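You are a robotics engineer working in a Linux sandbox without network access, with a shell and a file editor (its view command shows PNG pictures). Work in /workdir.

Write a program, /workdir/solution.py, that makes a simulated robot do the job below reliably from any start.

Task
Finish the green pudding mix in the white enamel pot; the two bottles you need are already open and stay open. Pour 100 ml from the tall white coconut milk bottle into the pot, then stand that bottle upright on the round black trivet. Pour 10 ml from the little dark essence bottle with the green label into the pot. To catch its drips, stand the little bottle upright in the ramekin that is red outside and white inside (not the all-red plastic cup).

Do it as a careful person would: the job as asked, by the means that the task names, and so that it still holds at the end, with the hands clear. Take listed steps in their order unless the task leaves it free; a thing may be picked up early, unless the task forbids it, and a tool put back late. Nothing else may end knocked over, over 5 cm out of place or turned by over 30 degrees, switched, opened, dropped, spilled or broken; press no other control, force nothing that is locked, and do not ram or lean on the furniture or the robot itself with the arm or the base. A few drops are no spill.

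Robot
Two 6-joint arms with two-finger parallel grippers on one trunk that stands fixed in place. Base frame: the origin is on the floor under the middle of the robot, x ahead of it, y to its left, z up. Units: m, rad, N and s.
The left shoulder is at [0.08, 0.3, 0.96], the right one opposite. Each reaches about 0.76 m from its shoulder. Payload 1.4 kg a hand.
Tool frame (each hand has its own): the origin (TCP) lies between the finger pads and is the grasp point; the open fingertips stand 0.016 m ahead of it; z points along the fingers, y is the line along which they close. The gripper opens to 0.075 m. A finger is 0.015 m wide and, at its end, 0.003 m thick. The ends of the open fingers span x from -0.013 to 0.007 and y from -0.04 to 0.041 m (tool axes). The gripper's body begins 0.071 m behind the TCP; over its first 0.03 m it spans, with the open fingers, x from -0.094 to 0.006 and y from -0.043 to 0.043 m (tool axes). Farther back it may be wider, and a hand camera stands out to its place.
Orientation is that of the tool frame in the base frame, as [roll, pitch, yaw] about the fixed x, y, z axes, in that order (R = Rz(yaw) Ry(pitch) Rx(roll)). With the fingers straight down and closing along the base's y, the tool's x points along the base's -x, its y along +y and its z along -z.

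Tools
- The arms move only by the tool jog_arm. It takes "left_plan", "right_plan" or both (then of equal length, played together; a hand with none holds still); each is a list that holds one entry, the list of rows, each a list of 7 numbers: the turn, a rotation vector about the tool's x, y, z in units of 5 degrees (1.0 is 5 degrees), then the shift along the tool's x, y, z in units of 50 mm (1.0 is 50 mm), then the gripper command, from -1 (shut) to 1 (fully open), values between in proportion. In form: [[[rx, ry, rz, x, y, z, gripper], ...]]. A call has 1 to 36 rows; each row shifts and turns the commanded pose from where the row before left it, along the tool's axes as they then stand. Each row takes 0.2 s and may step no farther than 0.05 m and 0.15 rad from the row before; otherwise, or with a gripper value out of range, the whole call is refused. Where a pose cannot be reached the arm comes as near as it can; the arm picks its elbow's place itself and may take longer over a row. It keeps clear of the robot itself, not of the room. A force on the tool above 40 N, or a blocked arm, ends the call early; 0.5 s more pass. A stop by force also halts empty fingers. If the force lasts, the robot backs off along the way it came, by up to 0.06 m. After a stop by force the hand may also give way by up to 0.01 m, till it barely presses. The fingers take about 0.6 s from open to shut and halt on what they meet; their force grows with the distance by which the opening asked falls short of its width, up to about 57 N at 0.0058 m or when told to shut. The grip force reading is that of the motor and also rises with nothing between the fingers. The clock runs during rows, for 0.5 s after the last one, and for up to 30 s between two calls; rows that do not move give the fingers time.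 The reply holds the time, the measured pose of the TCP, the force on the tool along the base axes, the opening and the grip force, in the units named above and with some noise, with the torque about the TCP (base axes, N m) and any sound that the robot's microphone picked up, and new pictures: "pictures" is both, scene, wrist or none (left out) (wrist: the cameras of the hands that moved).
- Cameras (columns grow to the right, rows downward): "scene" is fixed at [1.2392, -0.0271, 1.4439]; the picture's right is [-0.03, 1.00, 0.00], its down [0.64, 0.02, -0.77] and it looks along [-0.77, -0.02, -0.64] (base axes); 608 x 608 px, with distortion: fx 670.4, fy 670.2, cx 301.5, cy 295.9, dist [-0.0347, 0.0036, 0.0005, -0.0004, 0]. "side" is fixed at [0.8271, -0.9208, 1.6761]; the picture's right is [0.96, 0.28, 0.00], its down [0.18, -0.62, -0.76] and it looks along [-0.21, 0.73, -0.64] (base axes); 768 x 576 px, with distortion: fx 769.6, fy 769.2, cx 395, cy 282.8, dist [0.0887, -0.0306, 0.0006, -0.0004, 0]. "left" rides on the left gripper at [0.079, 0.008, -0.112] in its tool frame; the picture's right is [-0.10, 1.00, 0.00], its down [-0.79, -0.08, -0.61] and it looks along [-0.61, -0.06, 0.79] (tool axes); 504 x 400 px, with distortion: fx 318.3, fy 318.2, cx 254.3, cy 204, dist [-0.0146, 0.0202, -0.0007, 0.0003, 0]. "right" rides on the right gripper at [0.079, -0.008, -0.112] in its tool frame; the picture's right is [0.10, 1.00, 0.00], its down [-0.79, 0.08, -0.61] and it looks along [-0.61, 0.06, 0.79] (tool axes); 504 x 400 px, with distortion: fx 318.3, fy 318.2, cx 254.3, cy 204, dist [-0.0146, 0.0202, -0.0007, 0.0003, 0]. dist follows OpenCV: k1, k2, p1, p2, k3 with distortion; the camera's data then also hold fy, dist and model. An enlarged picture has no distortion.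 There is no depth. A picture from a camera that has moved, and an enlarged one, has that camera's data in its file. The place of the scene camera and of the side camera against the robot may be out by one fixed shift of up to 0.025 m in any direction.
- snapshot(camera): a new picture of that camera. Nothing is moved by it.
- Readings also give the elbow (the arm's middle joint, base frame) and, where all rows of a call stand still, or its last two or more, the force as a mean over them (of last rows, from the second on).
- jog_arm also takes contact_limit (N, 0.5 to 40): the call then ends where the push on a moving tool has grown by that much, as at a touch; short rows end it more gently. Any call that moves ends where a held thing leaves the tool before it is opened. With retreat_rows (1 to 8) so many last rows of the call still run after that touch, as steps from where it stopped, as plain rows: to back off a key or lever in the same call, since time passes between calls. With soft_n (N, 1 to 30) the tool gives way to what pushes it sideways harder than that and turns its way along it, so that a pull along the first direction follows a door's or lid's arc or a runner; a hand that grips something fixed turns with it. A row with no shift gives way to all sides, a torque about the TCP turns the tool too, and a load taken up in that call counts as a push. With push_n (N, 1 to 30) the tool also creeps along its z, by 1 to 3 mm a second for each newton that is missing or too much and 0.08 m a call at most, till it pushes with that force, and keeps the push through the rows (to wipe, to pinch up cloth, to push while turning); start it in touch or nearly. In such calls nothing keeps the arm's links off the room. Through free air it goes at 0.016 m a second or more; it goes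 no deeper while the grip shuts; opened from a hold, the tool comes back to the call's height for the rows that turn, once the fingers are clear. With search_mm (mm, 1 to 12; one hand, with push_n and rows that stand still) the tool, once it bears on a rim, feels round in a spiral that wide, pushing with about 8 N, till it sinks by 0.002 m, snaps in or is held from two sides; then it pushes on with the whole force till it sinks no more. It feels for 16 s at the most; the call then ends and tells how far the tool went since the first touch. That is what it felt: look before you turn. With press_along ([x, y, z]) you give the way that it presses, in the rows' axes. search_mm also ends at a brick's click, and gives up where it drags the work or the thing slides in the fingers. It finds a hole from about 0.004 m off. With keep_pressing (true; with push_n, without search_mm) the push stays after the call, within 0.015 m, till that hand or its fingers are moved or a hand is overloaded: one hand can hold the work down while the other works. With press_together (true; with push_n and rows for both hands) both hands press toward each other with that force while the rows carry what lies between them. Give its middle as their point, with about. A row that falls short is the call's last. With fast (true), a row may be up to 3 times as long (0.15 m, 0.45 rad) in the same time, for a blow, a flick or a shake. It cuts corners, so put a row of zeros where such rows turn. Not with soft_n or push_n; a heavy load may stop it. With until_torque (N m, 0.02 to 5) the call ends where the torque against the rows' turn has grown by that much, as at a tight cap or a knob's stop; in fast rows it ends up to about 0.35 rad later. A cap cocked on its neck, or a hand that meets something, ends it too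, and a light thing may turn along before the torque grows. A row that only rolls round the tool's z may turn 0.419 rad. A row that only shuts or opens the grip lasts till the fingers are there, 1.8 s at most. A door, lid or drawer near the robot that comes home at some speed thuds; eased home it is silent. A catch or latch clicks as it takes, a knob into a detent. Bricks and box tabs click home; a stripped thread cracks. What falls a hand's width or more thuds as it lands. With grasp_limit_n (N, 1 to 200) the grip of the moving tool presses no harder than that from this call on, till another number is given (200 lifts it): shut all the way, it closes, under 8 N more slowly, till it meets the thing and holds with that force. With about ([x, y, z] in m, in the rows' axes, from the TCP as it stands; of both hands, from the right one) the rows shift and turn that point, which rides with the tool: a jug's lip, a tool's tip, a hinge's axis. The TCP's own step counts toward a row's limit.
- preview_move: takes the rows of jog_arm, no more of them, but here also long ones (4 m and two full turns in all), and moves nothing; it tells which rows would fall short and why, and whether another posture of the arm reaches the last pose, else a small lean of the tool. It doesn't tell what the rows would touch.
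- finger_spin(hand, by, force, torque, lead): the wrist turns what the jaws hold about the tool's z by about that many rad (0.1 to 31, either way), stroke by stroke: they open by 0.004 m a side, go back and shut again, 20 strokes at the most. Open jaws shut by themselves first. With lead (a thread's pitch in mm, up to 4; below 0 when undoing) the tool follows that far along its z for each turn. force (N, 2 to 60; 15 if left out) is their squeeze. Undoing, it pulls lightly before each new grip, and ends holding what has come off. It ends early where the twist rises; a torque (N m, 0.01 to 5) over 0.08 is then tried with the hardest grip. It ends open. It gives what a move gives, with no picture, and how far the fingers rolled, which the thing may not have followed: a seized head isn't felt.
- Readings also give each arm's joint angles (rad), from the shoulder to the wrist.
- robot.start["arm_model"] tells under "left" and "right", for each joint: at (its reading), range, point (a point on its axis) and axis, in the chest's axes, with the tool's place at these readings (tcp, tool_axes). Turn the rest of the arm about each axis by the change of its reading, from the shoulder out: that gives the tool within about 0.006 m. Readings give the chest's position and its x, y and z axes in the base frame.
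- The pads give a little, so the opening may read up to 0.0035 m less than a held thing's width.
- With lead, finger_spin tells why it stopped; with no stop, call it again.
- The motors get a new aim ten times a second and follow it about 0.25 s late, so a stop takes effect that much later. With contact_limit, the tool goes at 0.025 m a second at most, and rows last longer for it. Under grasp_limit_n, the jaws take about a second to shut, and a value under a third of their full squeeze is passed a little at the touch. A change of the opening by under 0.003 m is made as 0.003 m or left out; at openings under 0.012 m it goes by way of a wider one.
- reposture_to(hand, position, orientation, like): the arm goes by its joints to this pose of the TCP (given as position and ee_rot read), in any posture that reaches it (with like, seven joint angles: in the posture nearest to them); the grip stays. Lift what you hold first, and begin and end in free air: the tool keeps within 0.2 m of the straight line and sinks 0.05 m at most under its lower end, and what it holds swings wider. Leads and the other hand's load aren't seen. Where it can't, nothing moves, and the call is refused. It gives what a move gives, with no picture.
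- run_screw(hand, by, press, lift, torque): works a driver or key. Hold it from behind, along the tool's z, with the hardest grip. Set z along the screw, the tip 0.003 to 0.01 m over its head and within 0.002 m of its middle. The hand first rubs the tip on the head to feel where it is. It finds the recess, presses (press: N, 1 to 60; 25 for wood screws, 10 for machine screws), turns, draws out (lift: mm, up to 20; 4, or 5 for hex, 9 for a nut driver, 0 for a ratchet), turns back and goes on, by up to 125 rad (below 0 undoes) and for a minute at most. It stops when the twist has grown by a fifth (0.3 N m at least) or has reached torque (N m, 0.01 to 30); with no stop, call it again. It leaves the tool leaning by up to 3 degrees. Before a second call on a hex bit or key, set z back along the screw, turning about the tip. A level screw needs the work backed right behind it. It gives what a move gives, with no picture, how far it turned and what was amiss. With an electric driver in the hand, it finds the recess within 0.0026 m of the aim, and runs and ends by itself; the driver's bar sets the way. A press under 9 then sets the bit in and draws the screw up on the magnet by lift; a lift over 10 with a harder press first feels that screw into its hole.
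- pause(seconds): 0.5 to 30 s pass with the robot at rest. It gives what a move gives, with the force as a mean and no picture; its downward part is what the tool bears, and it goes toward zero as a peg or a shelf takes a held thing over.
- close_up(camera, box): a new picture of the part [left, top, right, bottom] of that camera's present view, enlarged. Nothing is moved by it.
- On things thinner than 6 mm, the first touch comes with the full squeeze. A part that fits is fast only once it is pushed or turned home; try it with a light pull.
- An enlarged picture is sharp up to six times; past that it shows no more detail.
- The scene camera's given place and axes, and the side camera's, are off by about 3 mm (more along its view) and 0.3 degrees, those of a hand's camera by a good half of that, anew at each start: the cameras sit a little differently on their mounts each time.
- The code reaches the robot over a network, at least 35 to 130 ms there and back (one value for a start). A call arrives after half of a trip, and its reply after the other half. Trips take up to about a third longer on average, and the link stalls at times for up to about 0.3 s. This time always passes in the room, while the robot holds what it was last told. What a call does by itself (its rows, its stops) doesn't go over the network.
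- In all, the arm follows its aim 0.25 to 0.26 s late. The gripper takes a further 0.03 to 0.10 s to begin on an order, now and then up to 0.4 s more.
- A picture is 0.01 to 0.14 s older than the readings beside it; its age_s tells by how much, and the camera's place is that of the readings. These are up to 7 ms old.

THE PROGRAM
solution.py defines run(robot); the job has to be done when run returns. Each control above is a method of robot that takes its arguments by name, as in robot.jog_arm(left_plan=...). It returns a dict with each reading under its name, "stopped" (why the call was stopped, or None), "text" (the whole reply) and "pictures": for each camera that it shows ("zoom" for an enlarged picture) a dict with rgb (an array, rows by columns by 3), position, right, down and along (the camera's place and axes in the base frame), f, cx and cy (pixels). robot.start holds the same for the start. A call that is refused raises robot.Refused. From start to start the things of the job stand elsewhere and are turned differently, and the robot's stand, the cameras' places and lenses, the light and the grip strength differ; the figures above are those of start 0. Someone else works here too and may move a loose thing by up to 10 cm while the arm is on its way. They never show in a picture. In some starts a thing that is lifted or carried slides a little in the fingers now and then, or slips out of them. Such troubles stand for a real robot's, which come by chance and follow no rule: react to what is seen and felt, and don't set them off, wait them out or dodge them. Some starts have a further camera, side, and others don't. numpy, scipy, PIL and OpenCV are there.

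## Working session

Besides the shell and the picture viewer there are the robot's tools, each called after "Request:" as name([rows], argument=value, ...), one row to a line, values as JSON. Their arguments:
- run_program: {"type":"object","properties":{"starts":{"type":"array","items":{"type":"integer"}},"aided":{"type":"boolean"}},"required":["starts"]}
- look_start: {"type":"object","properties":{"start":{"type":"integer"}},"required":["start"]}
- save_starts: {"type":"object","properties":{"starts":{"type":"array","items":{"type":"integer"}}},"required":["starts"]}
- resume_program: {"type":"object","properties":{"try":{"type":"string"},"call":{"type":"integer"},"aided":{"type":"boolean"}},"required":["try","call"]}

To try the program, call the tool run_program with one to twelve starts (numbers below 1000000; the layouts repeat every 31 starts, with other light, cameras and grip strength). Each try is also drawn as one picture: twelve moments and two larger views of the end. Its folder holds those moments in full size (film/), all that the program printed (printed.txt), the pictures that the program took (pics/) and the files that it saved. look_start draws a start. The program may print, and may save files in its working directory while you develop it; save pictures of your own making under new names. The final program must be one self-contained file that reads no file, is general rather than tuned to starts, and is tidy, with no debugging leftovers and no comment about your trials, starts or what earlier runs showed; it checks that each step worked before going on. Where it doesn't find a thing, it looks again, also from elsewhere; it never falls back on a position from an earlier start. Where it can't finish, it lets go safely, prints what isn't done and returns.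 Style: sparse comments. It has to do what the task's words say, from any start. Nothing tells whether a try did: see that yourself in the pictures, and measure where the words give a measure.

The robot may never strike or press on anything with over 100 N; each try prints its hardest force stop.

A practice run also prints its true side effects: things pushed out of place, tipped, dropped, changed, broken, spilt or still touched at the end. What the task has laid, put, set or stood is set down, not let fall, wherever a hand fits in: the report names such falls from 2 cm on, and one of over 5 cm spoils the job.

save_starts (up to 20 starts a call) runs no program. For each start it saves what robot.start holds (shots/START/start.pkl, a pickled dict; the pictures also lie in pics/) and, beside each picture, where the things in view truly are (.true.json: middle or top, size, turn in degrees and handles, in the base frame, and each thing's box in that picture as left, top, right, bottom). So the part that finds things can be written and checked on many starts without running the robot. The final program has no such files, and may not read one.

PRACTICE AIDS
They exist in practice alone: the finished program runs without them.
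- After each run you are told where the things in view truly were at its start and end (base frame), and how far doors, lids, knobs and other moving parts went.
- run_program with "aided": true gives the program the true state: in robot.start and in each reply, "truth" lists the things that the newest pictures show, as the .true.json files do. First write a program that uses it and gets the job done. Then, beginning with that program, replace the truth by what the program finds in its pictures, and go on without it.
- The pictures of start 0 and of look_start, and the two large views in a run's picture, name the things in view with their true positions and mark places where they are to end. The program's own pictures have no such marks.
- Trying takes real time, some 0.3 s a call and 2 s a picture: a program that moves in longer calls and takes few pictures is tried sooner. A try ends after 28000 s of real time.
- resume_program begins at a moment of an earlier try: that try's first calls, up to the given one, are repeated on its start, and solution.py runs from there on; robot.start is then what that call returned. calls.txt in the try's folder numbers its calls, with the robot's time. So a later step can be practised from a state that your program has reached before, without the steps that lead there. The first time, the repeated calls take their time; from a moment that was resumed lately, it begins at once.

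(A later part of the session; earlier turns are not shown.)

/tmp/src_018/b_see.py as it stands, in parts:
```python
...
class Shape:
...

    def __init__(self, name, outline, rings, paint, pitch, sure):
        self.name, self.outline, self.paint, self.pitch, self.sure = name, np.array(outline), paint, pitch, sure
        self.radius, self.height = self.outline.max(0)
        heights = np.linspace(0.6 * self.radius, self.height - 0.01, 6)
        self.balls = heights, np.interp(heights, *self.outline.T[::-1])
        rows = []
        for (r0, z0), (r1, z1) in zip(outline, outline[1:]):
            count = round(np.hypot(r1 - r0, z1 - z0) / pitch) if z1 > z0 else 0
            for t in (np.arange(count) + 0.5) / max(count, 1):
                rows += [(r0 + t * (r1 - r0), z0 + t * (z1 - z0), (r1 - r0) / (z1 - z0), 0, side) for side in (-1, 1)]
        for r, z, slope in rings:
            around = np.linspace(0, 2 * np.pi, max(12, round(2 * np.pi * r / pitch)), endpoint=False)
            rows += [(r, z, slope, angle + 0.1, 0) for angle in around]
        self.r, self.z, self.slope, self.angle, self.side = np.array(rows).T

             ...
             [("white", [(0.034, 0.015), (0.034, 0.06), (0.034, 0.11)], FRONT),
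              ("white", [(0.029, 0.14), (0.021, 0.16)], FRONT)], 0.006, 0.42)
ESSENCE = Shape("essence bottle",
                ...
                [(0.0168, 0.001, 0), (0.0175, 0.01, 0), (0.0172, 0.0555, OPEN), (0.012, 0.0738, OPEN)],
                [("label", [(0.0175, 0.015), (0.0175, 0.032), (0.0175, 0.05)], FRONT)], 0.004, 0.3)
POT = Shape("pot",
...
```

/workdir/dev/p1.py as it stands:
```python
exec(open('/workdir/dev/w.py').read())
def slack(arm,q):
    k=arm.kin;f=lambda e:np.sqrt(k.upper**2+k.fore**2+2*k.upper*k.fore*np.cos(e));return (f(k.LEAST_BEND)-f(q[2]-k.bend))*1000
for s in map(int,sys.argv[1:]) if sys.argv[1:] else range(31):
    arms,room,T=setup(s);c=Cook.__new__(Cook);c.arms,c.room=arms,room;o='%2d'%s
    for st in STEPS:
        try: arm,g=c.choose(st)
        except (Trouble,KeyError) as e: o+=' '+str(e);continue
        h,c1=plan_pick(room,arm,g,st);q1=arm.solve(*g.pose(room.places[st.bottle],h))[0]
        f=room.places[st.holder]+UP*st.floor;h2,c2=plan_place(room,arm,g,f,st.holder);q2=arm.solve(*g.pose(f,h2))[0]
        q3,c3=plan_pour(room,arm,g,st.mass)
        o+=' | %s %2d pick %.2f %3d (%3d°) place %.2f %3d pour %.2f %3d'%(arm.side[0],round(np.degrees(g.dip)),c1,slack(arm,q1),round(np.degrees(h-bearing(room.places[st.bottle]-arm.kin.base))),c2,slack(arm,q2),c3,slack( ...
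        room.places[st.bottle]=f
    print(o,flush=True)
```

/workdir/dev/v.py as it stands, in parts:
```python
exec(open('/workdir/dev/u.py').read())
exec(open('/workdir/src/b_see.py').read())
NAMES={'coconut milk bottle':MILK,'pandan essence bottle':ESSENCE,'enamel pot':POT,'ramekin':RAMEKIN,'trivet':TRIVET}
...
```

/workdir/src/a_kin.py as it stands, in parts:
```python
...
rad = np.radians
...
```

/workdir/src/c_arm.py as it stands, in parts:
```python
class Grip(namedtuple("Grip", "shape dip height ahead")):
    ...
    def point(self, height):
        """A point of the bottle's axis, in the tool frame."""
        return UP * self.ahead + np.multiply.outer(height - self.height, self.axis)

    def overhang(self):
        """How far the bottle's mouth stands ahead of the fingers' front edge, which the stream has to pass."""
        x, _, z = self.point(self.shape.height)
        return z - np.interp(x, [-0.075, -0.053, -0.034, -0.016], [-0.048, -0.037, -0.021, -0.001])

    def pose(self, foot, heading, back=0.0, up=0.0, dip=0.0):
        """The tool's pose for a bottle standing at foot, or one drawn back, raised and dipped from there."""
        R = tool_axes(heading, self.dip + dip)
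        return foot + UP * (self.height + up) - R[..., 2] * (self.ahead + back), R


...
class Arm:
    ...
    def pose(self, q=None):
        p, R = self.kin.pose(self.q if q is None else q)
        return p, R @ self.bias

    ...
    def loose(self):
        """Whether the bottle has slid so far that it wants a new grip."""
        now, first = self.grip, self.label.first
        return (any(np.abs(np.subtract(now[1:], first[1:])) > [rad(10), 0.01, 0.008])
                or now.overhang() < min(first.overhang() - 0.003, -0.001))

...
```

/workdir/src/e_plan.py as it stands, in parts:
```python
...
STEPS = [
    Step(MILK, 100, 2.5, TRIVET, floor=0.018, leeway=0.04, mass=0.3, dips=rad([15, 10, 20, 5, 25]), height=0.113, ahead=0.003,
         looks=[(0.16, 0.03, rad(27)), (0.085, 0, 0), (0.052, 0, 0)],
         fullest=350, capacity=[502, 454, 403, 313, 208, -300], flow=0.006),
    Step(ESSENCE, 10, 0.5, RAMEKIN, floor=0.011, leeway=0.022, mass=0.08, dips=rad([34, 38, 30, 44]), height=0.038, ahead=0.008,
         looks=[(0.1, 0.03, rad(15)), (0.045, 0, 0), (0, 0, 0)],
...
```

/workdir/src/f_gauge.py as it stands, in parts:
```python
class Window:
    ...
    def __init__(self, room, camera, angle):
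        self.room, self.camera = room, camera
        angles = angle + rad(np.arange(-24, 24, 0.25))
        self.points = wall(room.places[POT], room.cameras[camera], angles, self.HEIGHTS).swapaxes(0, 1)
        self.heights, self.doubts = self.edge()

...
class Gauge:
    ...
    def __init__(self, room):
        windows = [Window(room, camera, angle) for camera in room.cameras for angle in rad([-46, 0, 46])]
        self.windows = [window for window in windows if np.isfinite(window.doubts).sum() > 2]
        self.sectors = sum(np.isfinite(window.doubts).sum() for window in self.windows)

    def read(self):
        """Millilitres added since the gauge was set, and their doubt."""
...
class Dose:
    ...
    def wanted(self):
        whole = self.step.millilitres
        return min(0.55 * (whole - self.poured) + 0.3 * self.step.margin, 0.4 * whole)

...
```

```bash
cd /workdir && cp -r src dev/src_028 && python - <<'E'
p='src/c_arm.py';s=open(p).read()
a=s.index('    def overhang(self):');b=s.index('    def pose(self, foot, heading')
s=s[:a]+'''    def margin(self):
        """How far the bottle may yet slide till its shoulder or the fingertips are near, or its stream meets a finger."""
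        x, _, z = self.point(self.shape.mouth)
        fingers = np.interp(x, [-0.075, -0.053, -0.034, -0.016], [-0.048, -0.037, -0.021, -0.001])
        return min(self.shape.outline[1, 1] - 0.008 - self.height, 0.011 - self.ahead, z - fingers + 0.005)

'''+s[b:]
s=s.replace('''        return (any(np.abs(np.subtract(now[1:], first[1:])) > [rad(10), 0.01, 0.008])
                or now.overhang() < min(first.overhang() - 0.003, -0.001))''','''        return abs(now.dip - first.dip) > rad(14) or now.margin() < min(first.margin() - 0.003, 0)''')
open(p,'w').write(s)
p='src/b_see.py';s=open(p).read()
s=s.replace('''    def __init__(self, name, outline, rings, paint, pitch, sure):
        self.name, self.outline, self.paint, self.pitch, self.sure = name, np.array(outline), paint, pitch, sure
''','''    def __init__(self, name, outline, rings, paint, pitch, sure, mouth=None):
        self.name, self.outline, self.paint = name, np.array(outline), paint
        self.pitch, self.sure, self.mouth = pitch, sure, mouth
''')
s=s.replace("FRONT)], 0.006, 0.42)","FRONT)], 0.006, 0.42, mouth=0.198)").replace("FRONT)], 0.004, 0.3)","FRONT)], 0.004, 0.3, mouth=0.09)")
open(p,'w').write(s)
p='src/e_plan.py';s=open(p).read()
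s=s.replace("dips=rad([34, 38, 30, 44]), height=0.038, ahead=0.008","dips=rad([34, 30, 38]), height=0.038, ahead=0.005")
s=s.replace("height=0.113, ahead=0.003","height=0.095, ahead=0.0")
open(p,'w').write(s)
p='src/f_gauge.py';s=open(p).read()
s=s.replace('''        whole = self.step.millilitres
        return min(0.55 * (whole''','''        """What the next go may give: a share of what is missing, or all of it while the onset is still sought."""
        whole = self.step.millilitres
        share = 0.55 if self.poured > self.before + 0.5 * self.step.margin else 0.9
        return min(share * (whole''')
open(p,'w').write(s)
E
timeout 570 python dev/p1.py > dev/p1.out 2>&1; cat dev/p1.out
```

```text
 0 | r 15 pick 0.00  81 (  0°) place 0.00 182 pour 0.47   7 | l 34 pick 0.06 364 ( -8°) place 0.00 191 pour 0.35  25
 1 | r 15 pick 0.03  37 (  0°) place 0.00 151 pour 0.40   5 | r 38 pick 0.06  68 (  4°) place 0.00 158 pour 0.51   6
 2 | r 15 pick 0.75  17 (  0°) place 0.00 205 pour 0.61  12 | l 34 pick 0.05 339 ( -4°) place 0.00 240 pour 0.46  91
 3 | r 15 pick 0.08  50 (-20°) place 0.00 247 pour 0.34  27 | l 34 pick 0.05 320 ( -4°) place 0.02 298 pour 0.31  88
 4 | r 10 pick 0.18  84 ( 12°) place 0.00 178 pour 0.73   5 | l 34 pick 0.05 335 (  0°) place 0.00 190 pour 0.38  64
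 5 | r 15 pick 0.75  37 (  0°) place 0.00 217 pour 0.39   6 | r 34 pick 0.05 121 (  0°) place 0.00 276 pour 0.51   5
 6 | r 15 pick 0.00  61 ( -4°) place 0.00 154 pour 0.43   6 | l 34 pick 0.08 364 (-16°) place 0.00 169 pour 0.33  24
 7 | r 15 pick 0.00 218 (  0°) place 0.02 350 pour 0.34  39 | l 34 pick 0.05 294 (  0°) place 0.07 356 pour 0.36  13
 8 | r 20 pick 0.30  51 (  0°) place 0.00 258 pour 0.60   8 | l 34 pick 0.07 360 (-12°) place 0.00 245 pour 0.50  24
 9 | r 15 pick 0.00  83 (  0°) place 0.00 174 pour 0.42  10 | l 34 pick 0.05 280 (  0°) place 0.00 271 pour 0.30  88
10 | r 10 pick 0.16  24 (  0°) place 0.00 122 pour 0.79   4 | l 34 pick 0.05 269 (  0°) place 0.00 151 pour 0.33  27
11 | r 10 pick 0.37  17 (-16°) place 0.00 160 pour 1.11   4 | l 34 pick 0.11 167 (  0°) place 0.00 221 pour 0.46  17
12 | r 10 pick 0.31  39 ( 32°) place 0.00 261 pour 0.37  53 | l 38 pick 0.02 352 (-12°) place 0.04 326 pour 0.36  77
13 | r  5 pick 0.67   6 ( -4°) place 0.03 154 pour 0.79   4 | l 34 pick 0.05 317 (  0°) place 0.00 230 pour 0.39   6
14 | r 15 pick 0.04  60 ( -8°) place 0.00 185 pour 0.45  11 | l 34 pick 0.07 362 (-12°) place 0.00 178 pour 0.34  38
15 | r 15 pick 0.75  16 (  0°) place 0.00 183 pour 1.06   4 | l 34 pick 0.05 263 (  0°) place 0.04 334 pour 0.34  25
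16 | r 15 pick 0.12  39 ( 12°) place 0.00 193 pour 0.33  38 | r 34 pick 0.05 240 (  0°) place 0.00 278 pour 0.34  33
17 | r 15 pick 0.01 129 ( -4°) place 0.00 263 pour 0.45   7 | l 34 pick 0.05 218 (  0°) place 0.01 314 pour 0.30  50
18 | r 15 pick 0.27  44 ( 24°) place 0.00 285 pour 0.41  23 | r 34 pick 0.05 167 (  0°) place 0.02 254 pour 0.35   6
19 | r 15 pick 0.06 147 ( 20°) place 0.00 319 pour 0.37  14 | l 34 pick 0.05 285 (  0°) place 0.00 324 pour 0.45   6
20 | l 10 pick 0.41  20 ( -8°) place 0.00  61 pour 0.32 104 | l 34 pick 0.11 374 (-20°) place 0.00 202 pour 0.47  22
21 | r 20 pick 0.30  51 (  0°) place 0.00 239 pour 0.35   9 | r 38 pick 0.44 204 ( 12°) place 0.01 300 pour 0.36  12
22 | r 15 pick 0.25  32 (-12°) place 0.00 279 pour 0.48   7 | r 34 pick 0.05 148 (  0°) place 0.00 216 pour 0.48   6
23 <__main__.Shape object at 0x7f1e045f2190> | l 34 pick 0.05 336 (  0°) place 0.01 279 pour 0.31  69
24 | l 15 pick 0.16  28 (  0°) place 0.00 178 pour 0.32 117 | r 34 pick 0.05 139 (  0°) place 0.76 207 pour 0.56   8
25 | r 15 pick 0.00  83 (  0°) place 0.00 212 pour 0.35  24 | r 34 pick 0.11 221 ( 16°) place 0.00 249 pour 0.42  43
26 | r 10 pick 0.38  20 (-28°) place 0.00 202 pour 0.41   8 | r 34 pick 0.05 279 (  0°) place 0.00 254 pour 0.58   7
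27 <__main__.Shape object at 0x7f1e045f2190> | r 34 pick 0.05 170 (  0°) place 0.00 239 pour 0.45  54
28 | r 20 pick 0.17  65 (-16°) place 0.00 215 pour 0.39   8 | r 34 pick 0.06 274 (  8°) place 0.00 219 pour 0.33  16
29 | r 15 pick 0.00 296 (  0°) place 0.00 267 pour 0.36 101 | l 34 pick 0.08 105 (-16°) place 0.00 221 pour 0.71   5
30 | r 15 pick 0.04  54 (-16°) place 0.00 212 pour 0.37   6 | r 34 pick 0.05 144 (  0°) place 0.00 261 pour 0.38  11
```

```bash
cd /workdir && wc -l src/* && cat dev/build.sh && diff -r dev/src_028 src
```

```text
  129 src/a_kin.py
  225 src/b_see.py
  246 src/c_arm.py
  155 src/d_room.py
  112 src/e_plan.py
  114 src/f_gauge.py
  335 src/g_job.py
 1316 total
#!/bin/bash
cd /workdir; cat src/[a-z]_*.py > solution.py; [ "$1" = dev ] && cat dev/wrap.py >> solution.py; [ -n "$2" ] && cat $2 >> solution.py; python -c "import ast;ast.parse(open('solution.py').read())"; wc -l solution.py
diff -r dev/src_028/b_see.py src/b_see.py
91,92c91,93
<     def __init__(self, name, outline, rings, paint, pitch, sure):
<         self.name, self.outline, self.paint, self.pitch, self.sure = name, np.array(outline), paint, pitch, sure
---
>     def __init__(self, name, outline, rings, paint, pitch, sure, mouth=None):
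>         self.name, self.outline, self.paint = name, np.array(outline), paint
>         self.pitch, self.sure, self.mouth = pitch, sure, mouth
202c203
<               ("white", [(0.029, 0.14), (0.021, 0.16)], FRONT)], 0.006, 0.42)
---
>               ("white", [(0.029, 0.14), (0.021, 0.16)], FRONT)], 0.006, 0.42, mouth=0.198)
206c207
<                 [("label", [(0.0175, 0.015), (0.0175, 0.032), (0.0175, 0.05)], FRONT)], 0.004, 0.3)
---
>                 [("label", [(0.0175, 0.015), (0.0175, 0.032), (0.0175, 0.05)], FRONT)], 0.004, 0.3, mouth=0.09)
diff -r dev/src_028/c_arm.py src/c_arm.py
14,17c14,18
<     def overhang(self):
<         """How far the bottle's mouth stands ahead of the fingers' front edge, which the stream has to pass."""
<         x, _, z = self.point(self.shape.height)
<         return z - np.interp(x, [-0.075, -0.053, -0.034, -0.016], [-0.048, -0.037, -0.021, -0.001])
---
>     def margin(self):
>         """How far the bottle may yet slide till its shoulder or the fingertips are near, or its stream meets a finger."""
>         x, _, z = self.point(self.shape.mouth)
>         fingers = np.interp(x, [-0.075, -0.053, -0.034, -0.016], [-0.048, -0.037, -0.021, -0.001])
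>         return min(self.shape.outline[1, 1] - 0.008 - self.height, 0.011 - self.ahead, z - fingers + 0.005)
187,188c188
<         return (any(np.abs(np.subtract(now[1:], first[1:])) > [rad(10), 0.01, 0.008])
<                 or now.overhang() < min(first.overhang() - 0.003, -0.001))
---
>         return abs(now.dip - first.dip) > rad(14) or now.margin() < min(first.margin() - 0.003, 0)
diff -r dev/src_028/e_plan.py src/e_plan.py
14c14
<     Step(MILK, 100, 2.5, TRIVET, floor=0.018, leeway=0.04, mass=0.3, dips=rad([15, 10, 20, 5, 25]), height=0.113, ahead=0.003,
---
>     Step(MILK, 100, 2.5, TRIVET, floor=0.018, leeway=0.04, mass=0.3, dips=rad([15, 10, 20, 5, 25]), height=0.095, ahead=0.0,
17c17
<     Step(ESSENCE, 10, 0.5, RAMEKIN, floor=0.011, leeway=0.022, mass=0.08, dips=rad([34, 38, 30, 44]), height=0.038, ahead=0.008,
---
>     Step(ESSENCE, 10, 0.5, RAMEKIN, floor=0.011, leeway=0.022, mass=0.08, dips=rad([34, 30, 38]), height=0.038, ahead=0.005,
diff -r dev/src_028/f_gauge.py src/f_gauge.py
93a94
>         """What the next go may give: a share of what is missing, or all of it while the onset is still sought."""
95c96,97
<         return min(0.55 * (whole - self.poured) + 0.3 * self.step.margin, 0.4 * whole)
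---
>         share = 0.55 if self.poured > self.before + 0.5 * self.step.margin else 0.9
>         return min(share * (whole - self.poured) + 0.3 * self.step.margin, 0.4 * whole)
```

```bash
cd /workdir && cat src/g_job.py
```

```text
class Sightings:
    """A standing thing as one hand's camera sees it from several poses; these also show how the hand is truly turned."""

    def __init__(self, arm, shape, foot):
        self.arm, self.shape, self.foot, self.seen = arm, shape, foot, []
        self.mark = 0.9 * shape.height
        self.expected = foot[2] + self.mark

    def look(self, span, rise):
        arm, shape = self.arm, self.shape
        view = arm.look()
        # White edges fade against the wall, so from near by that bottle's width doesn't tell its distance.
        ranging = not (self.seen and shape is MILK)
        spread = 0.03 if ranging else 0.0005, 0.03, 0.02, 0.02 if self.seen else 0.08
        hits = shape.search(view, self.foot, (span * ranging, span, rise), spread)
        if not hits or hits[0][0] < 0.2:
            return False
        _, foot, axis = hits[0]
        p, R = arm.pose()
        mark = foot + axis * self.mark
        ray, far = unit(mark - view.eye), norm(mark - view.eye)
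        across = unit(np.cross(ray, axis))
        frame = np.array([across, np.cross(ray, across), ray])
        weights = 1 / (0.001 + far * np.array([0.006, 0.008, 0.04 if ranging else 1]))
        self.seen.append((p, arm.kin.pose(arm.q)[1], (mark - p) @ R, axis @ R, weights[:, None] * frame, frame))
        x = optimize.least_squares(self.misfit, np.r_[turn_of(arm.bias), mark], loss="soft_l1", x_scale=0.01).x
        arm.bias = turn(x[:3])
        mark = p + arm.pose()[1] @ self.seen[-1][2]
        self.foot = mark + ray * ((x[3:] - mark) @ ray) - UP * self.mark
        return True

    def misfit(self, x):
        bias, mark = turn(x[:3]), x[3:]
        errors = [x[:3] / 0.05, [(mark[2] - self.expected) / 0.012]]
        for p, R, point, axis, weighted, frame in self.seen:
            errors += [weighted @ (p + R @ bias @ point - mark), frame @ (R @ bias @ axis - UP) / [0.015, 0.06, 0.06]]
        return np.concatenate(errors)


class Cook:
    def __init__(self, robot):
        self.arms = [Arm(robot, "left"), Arm(robot, "right")]
        self.room = Room(robot, self.arms)
        self.doses = {step.bottle: Dose(step) for step in STEPS}
        self.standing = {step.bottle: False for step in STEPS}

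    def travel(self, arm, q, tolerance=1.0):
        skip = [arm.grip.shape] if arm.grip else []
        arm.follow(plan_travel(self.room, arm, q, skip)[1:])
        arm.settle(q, tolerance)

    def park(self, arm):
        heading = np.sign(arm.kin.base[1]) * rad(40)
        p = arm.kin.base + 0.29 * level(heading) + 0.09 * UP
        if norm(arm.pose()[0] - p) > 0.04:
            self.travel(arm, arm.solve(p, tool_axes(heading, arm.grip.dip if arm.grip else rad(45)))[0])

    def survey(self):
        for arm in self.arms:
            self.park(arm)
        self.locate(POT)
        self.room.level_cameras()
        self.room.update()

    def locate(self, shape):
        """Where a thing stands now. If it doesn't show, the arms get out of the way, and then look themselves."""
        room = self.room
        if not room.update([shape]):
            for arm in self.arms:
                self.park(arm)
            if not room.update([shape]):
                room.places.pop(shape, None)
                if not room.update([shape]) and not any(self.scan(arm, shape) for arm in self.arms if not arm.grip):
                    raise Trouble("the %s is nowhere to be seen" % shape.name)
        return room.places[shape]

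    def scan(self, arm, shape):
        """Looks over the table with a hand's camera."""
        room = self.room
        for out, dip in ((0.36, 58), (0.32, 85)):
            for heading in -np.sign(arm.kin.base[1]) * rad([15, 55]):
                self.travel(arm, arm.solve(arm.kin.base + out * level(heading) + 0.07 * UP, tool_axes(heading, rad(dip)))[0])
                hits = shape.search(arm.look(), room.MIDDLE, (0.45, 0.45, 0), (0.05, 0.05, 0.04, 0.05))
                for score, foot, _ in hits[:1]:
                    sightings = Sightings(arm, shape, np.r_[foot[:2], TABLE])
                    if score > shape.sure and room.vacant(shape, foot) and sightings.look(0.07, 0.04):
                        room.places[shape] = np.r_[sightings.foot[:2], TABLE]
                        self.park(arm)
                        return True
        self.park(arm)
        return False

    def choose(self, step):
        """The arm and the grip that suit taking, pouring and leaving the bottle best."""
        options = []
        for arm in self.arms:
            for dip in step.dips:
                grip = Grip(step.bottle, dip, step.height, step.ahead)
                cost = abs(dip - step.dips[0]) + 2 * plan_pick(self.room, arm, grip, step)[1]
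                cost += plan_place(self.room, arm, grip, self.room.places[step.holder] + UP * step.floor, step.holder)[1]
                if cost < 6:
                    options.append((cost + plan_pour(self.room, arm, grip, step.mass)[1], arm, grip))
        if not options:
            raise Trouble("no arm can get at the %s" % step.bottle.name)
        return min(options, key=lambda option: option[0])[1:]

    def pick(self, step):
        self.standing[step.bottle] = False
        for _ in range(6):
            for shape in (step.holder, step.bottle):
                self.locate(shape)
            self.room.refine(step.bottle)
            arm, grip = self.choose(step)
            for other in self.arms:
                if other is not arm:
                    self.park(other)
            if self.grasp(arm, grip, step):
                self.lift(arm, pace=0.3, mass=step.mass)
                arm.weigh()
                return
        raise Trouble("the %s could not be grasped" % step.bottle.name)

    def grasp(self, arm, grip, step):
        """Closes in on the bottle, looking again at each stage, and shuts the fingers on it."""
        room, bottle = self.room, step.bottle
        planned, heading = room.places[bottle], plan_pick(room, arm, grip, step)[0]
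        self.travel(arm, arm.solve(*grip.pose(planned, heading, *step.looks[0]))[0])
        in_sight = bottle in room.update()
        if norm(room.places[bottle] - planned) > 0.015:
            return False
        sightings = Sightings(arm, bottle, planned)
        if not sightings.look(0.06, 0.03):
            room.mistakes.setdefault(bottle, []).append((room.places.pop(bottle), 0.03))
            return False
        if not in_sight and norm((sightings.foot - planned)[:2]) > 0.03:
            room.places[bottle] = np.r_[sightings.foot[:2], planned[2]]
        room.align(bottle, sightings.foot)
        heading = plan_pick(room, arm, grip, step)[0]
        for tries, look in enumerate(step.looks[1:] + 2 * step.looks[-1:]):
            p, R = grip.pose(sightings.foot, heading, *look)
            if tries >= len(step.looks) - 1 and abs((p - arm.pose()[0]) @ R[:, 1]) < 0.002:
                break
            arm.line(p, R, 0.003, pace=0.7)
            if not sightings.look(0.012, 0.012):
                self.back_off(arm)
                return False
        room.align(bottle, sightings.foot)
        p, R = grip.pose(sightings.foot, heading)
        arm.line(p, R, 0.004, pace=0.4)
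        if norm(p - arm.pose()[0]) > 0.009 and self.choose(step)[0] is not arm:
            self.back_off(arm)
            return False
        arm.set_opening(0.0)
        if abs(arm.width + 0.002 - 2 * bottle.radius) > 0.005:
            arm.set_opening(arm.OPEN)
            self.back_off(arm)
            return False
        p, R = arm.pose()
        dip = np.arcsin(-R[2, 2])
        ahead = (sightings.foot - p) @ level(bearing(R[:, 2])) / np.cos(dip)
        grip = Grip(bottle, dip, p[2] - ahead * np.sin(dip) - sightings.foot[2], ahead)
        arm.label = Label(arm.look(in_tool_frame=True), grip)
        arm.grip, arm.droop = grip, sightings.foot[2] - planned[2]
        return True

    def lift(self, arm, **how):
        p = arm.pose()[0]
        arm.line(p + 0.085 * (UP - 0.25 * level(bearing(p - arm.kin.base))), **how)
        arm.check_grip()

    def back_off(self, arm):
        p, R = arm.pose()
        arm.line(p - 0.045 * R[:, 2], pace=0.4)
        arm.line(p - 0.08 * R[:, 2] + 0.025 * UP)

    def pour(self, arm, dose, heed):
        """Brings the bottle over the pot and pours for as long as all is in order."""
        room, pot = self.room, self.locate(POT)
        rest, cost = plan_pour(room, arm, arm.grip, arm.mass, heed)
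        if cost > 2.4 + heed:
            raise Trouble("the pot is out of reach")
        self.travel(arm, rest, 0.012)
        if not room.update([POT]) or norm(room.places[POT] - pot) > 0.01:
            return
        self.roll_to(arm, REST_TILT + rad(6))
        self.roll_to(arm, REST_TILT, free=False)
        arm.check_grip()
        dose.begin(Gauge(room))
        mass = arm.mass
        for _ in range(60):
            if dose.done() or not dose.gauge or arm.loose():
                return
            dose.running = True
            self.roll_to(arm, dose.tilt(), pace=0.7, wait=dose.HOLD, mass=max(0, mass - (dose.poured - dose.before) / 1000))
            self.end_go(arm, dose)
        raise Trouble("no more runs out of the %s" % dose.step.bottle.name)

    def end_go(self, arm, dose):
        """Rolls the bottle back, lets the mix settle and books what has run out."""
        tipped, tilt = arm.q, arm.tilt()
        self.roll_to(arm, REST_TILT, wait=2.4, free=False)
        arm.check_grip()
        dose.book(min(tilt, arm.tilt(tipped)))

    def roll_to(self, arm, tilt, **how):
        """Rolls the wrist alone until the bottle has this tilt."""
        path = arm.q + np.outer(np.sign(arm.q[5]) * np.linspace(0.3, 2.05, 50) - arm.q[5], np.eye(6)[5])
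        q = arm.goal.copy()
        q[5] = np.interp(tilt, np.maximum.accumulate(arm.tilt(path)), path[:, 5])
        arm.follow(q, **how)

    def place(self, arm, step):
        """Stands the bottle at its holder, unless that has moved by the time the hand is over it."""
        room = self.room
        self.locate(step.holder)
        foot = room.refine(step.holder) + UP * step.floor
        heading = self.hover(arm, foot, step.holder)
        room.update([step.holder])
        if norm((room.places[step.holder] - foot)[:2]) < 0.008 and self.set_down(arm, foot, heading, step.leeway):
            self.standing[step.bottle] = Sightings(arm, step.bottle, room.places[step.bottle] + UP * arm.droop).look(0.02, 0.015)
            self.park(arm)

    def put_back(self, arm):
        foot = self.room.places[arm.grip.shape]
        self.set_down(arm, foot, self.hover(arm, foot), 0.04)

    def hover(self, arm, foot, holder=None):
        heading, cost = plan_place(self.room, arm, arm.grip, foot, holder)
        if cost > 3:
            raise Trouble("the place for the %s is out of reach" % arm.grip.shape.name)
        self.travel(arm, arm.solve(*arm.grip.pose(foot, heading, up=0.06 + max(arm.droop, 0)))[0], 0.004)
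        return heading

    def set_down(self, arm, foot, heading, leeway):
        """Lowers the bottle till it stands and lets go; comes up again if it meets something too soon, or nothing."""
        bottle, mass, floor = arm.grip.shape, arm.mass, foot + UP * arm.droop

        def lower(up, **how):
            arm.line(*arm.grip.pose(floor, heading, up=up), free=False, **how)
            return arm.held()[0][2] - floor[2]

        arm.check_grip()
        lower(0.015, pace=0.5)
        arm.check_grip()
        for up in np.arange(-0.002, -0.04, -0.007):
            high = lower(up, pace=0.12, mass=0.0)
            if high > up + 0.006:
                break
        if not up + 0.006 < high < leeway:
            lower(0.07, pace=0.5, mass=mass)
            return False
        lower(high - 0.002, pace=0.5)
        self.room.places[bottle] = np.r_[arm.held()[0][:2], foot[2]]
        arm.grip = None
        arm.set_opening(min(arm.OPEN, 1.3 * 2 * bottle.radius))
        self.back_off(arm)
        arm.opening = arm.OPEN
        return True

    def stands(self, step):
        """Whether the bottle stands at its holder; where the fixed cameras don't make it out, the hand's last look counts."""
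        room = self.room
        if step.bottle in room.update([step.holder, step.bottle]):
            off = norm((room.places[step.bottle] - room.places[step.holder])[:2])
            self.standing[step.bottle] = off < step.holder.radius - 0.8 * step.bottle.radius
        return self.standing[step.bottle]

    def recover(self, arm, dose):
        if not arm.grip:
            arm.set_opening(arm.OPEN)
            self.back_off(arm)
            return
        if dose.running:
            self.end_go(arm, dose)
        self.lift(arm, pace=0.5)

    def do(self, step):
        """Takes whichever move is due, by what is in the hands and what has been poured, till the step is done."""
        dose, upset, heed, regrips = self.doses[step.bottle], None, 0.6, 0
        for _ in range(20):
            arm = next((arm for arm in self.arms if arm.grip), None)
            try:
                if upset:
                    self.recover(upset.arm, dose)
                elif not arm:
                    if dose.done() and self.stands(step):
                        return
                    self.pick(step)
                elif dose.done():
                    self.place(arm, step)
                elif arm.loose():
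                    arm.label.first, regrips = arm.grip, regrips + 1
                    if regrips < 3 and plan_place(self.room, arm, arm.grip, self.room.places[step.bottle])[1] < 2:
                        self.put_back(arm)
                else:
                    self.pour(arm, dose, heed)
                    heed = 2.0
                upset = None
            except Upset as error:
                upset = error
        raise Trouble(upset or "the step with the %s does not come to an end" % step.bottle.name)

    def let_go(self):
        """Stands a bottle that is still in a hand back where it came from, and clears the hands away."""
        for arm in self.arms:
            if arm.grip:
                self.put_back(arm)
            self.park(arm)

    def undone(self):
        for step in STEPS:
            dose = self.doses[step.bottle]
            if abs(dose.poured - step.millilitres) > 0.1 * step.millilitres or dose.guessed or dose.running:
                yield "about %.0f ml were poured from the %s, for %d" % (dose.poured, step.bottle.name, step.millilitres)
            if not self.standing[step.bottle]:
                yield "the %s is not seen standing at the %s" % (step.bottle.name, step.holder.name)


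def run(robot):
    cook = Cook(robot)
    try:
        cook.survey()
        # The second round checks that all still holds, and mends what doesn't.
        for step in STEPS + STEPS:
            cook.do(step)
    except (Trouble, robot.Refused) as trouble:
        print("Stopped:", trouble)
        try:
            cook.let_go()
        except (Trouble, robot.Refused) as trouble:
            print("Could not clear the hands:", trouble)
    for line in cook.undone():
        print("Not done:", line)
```

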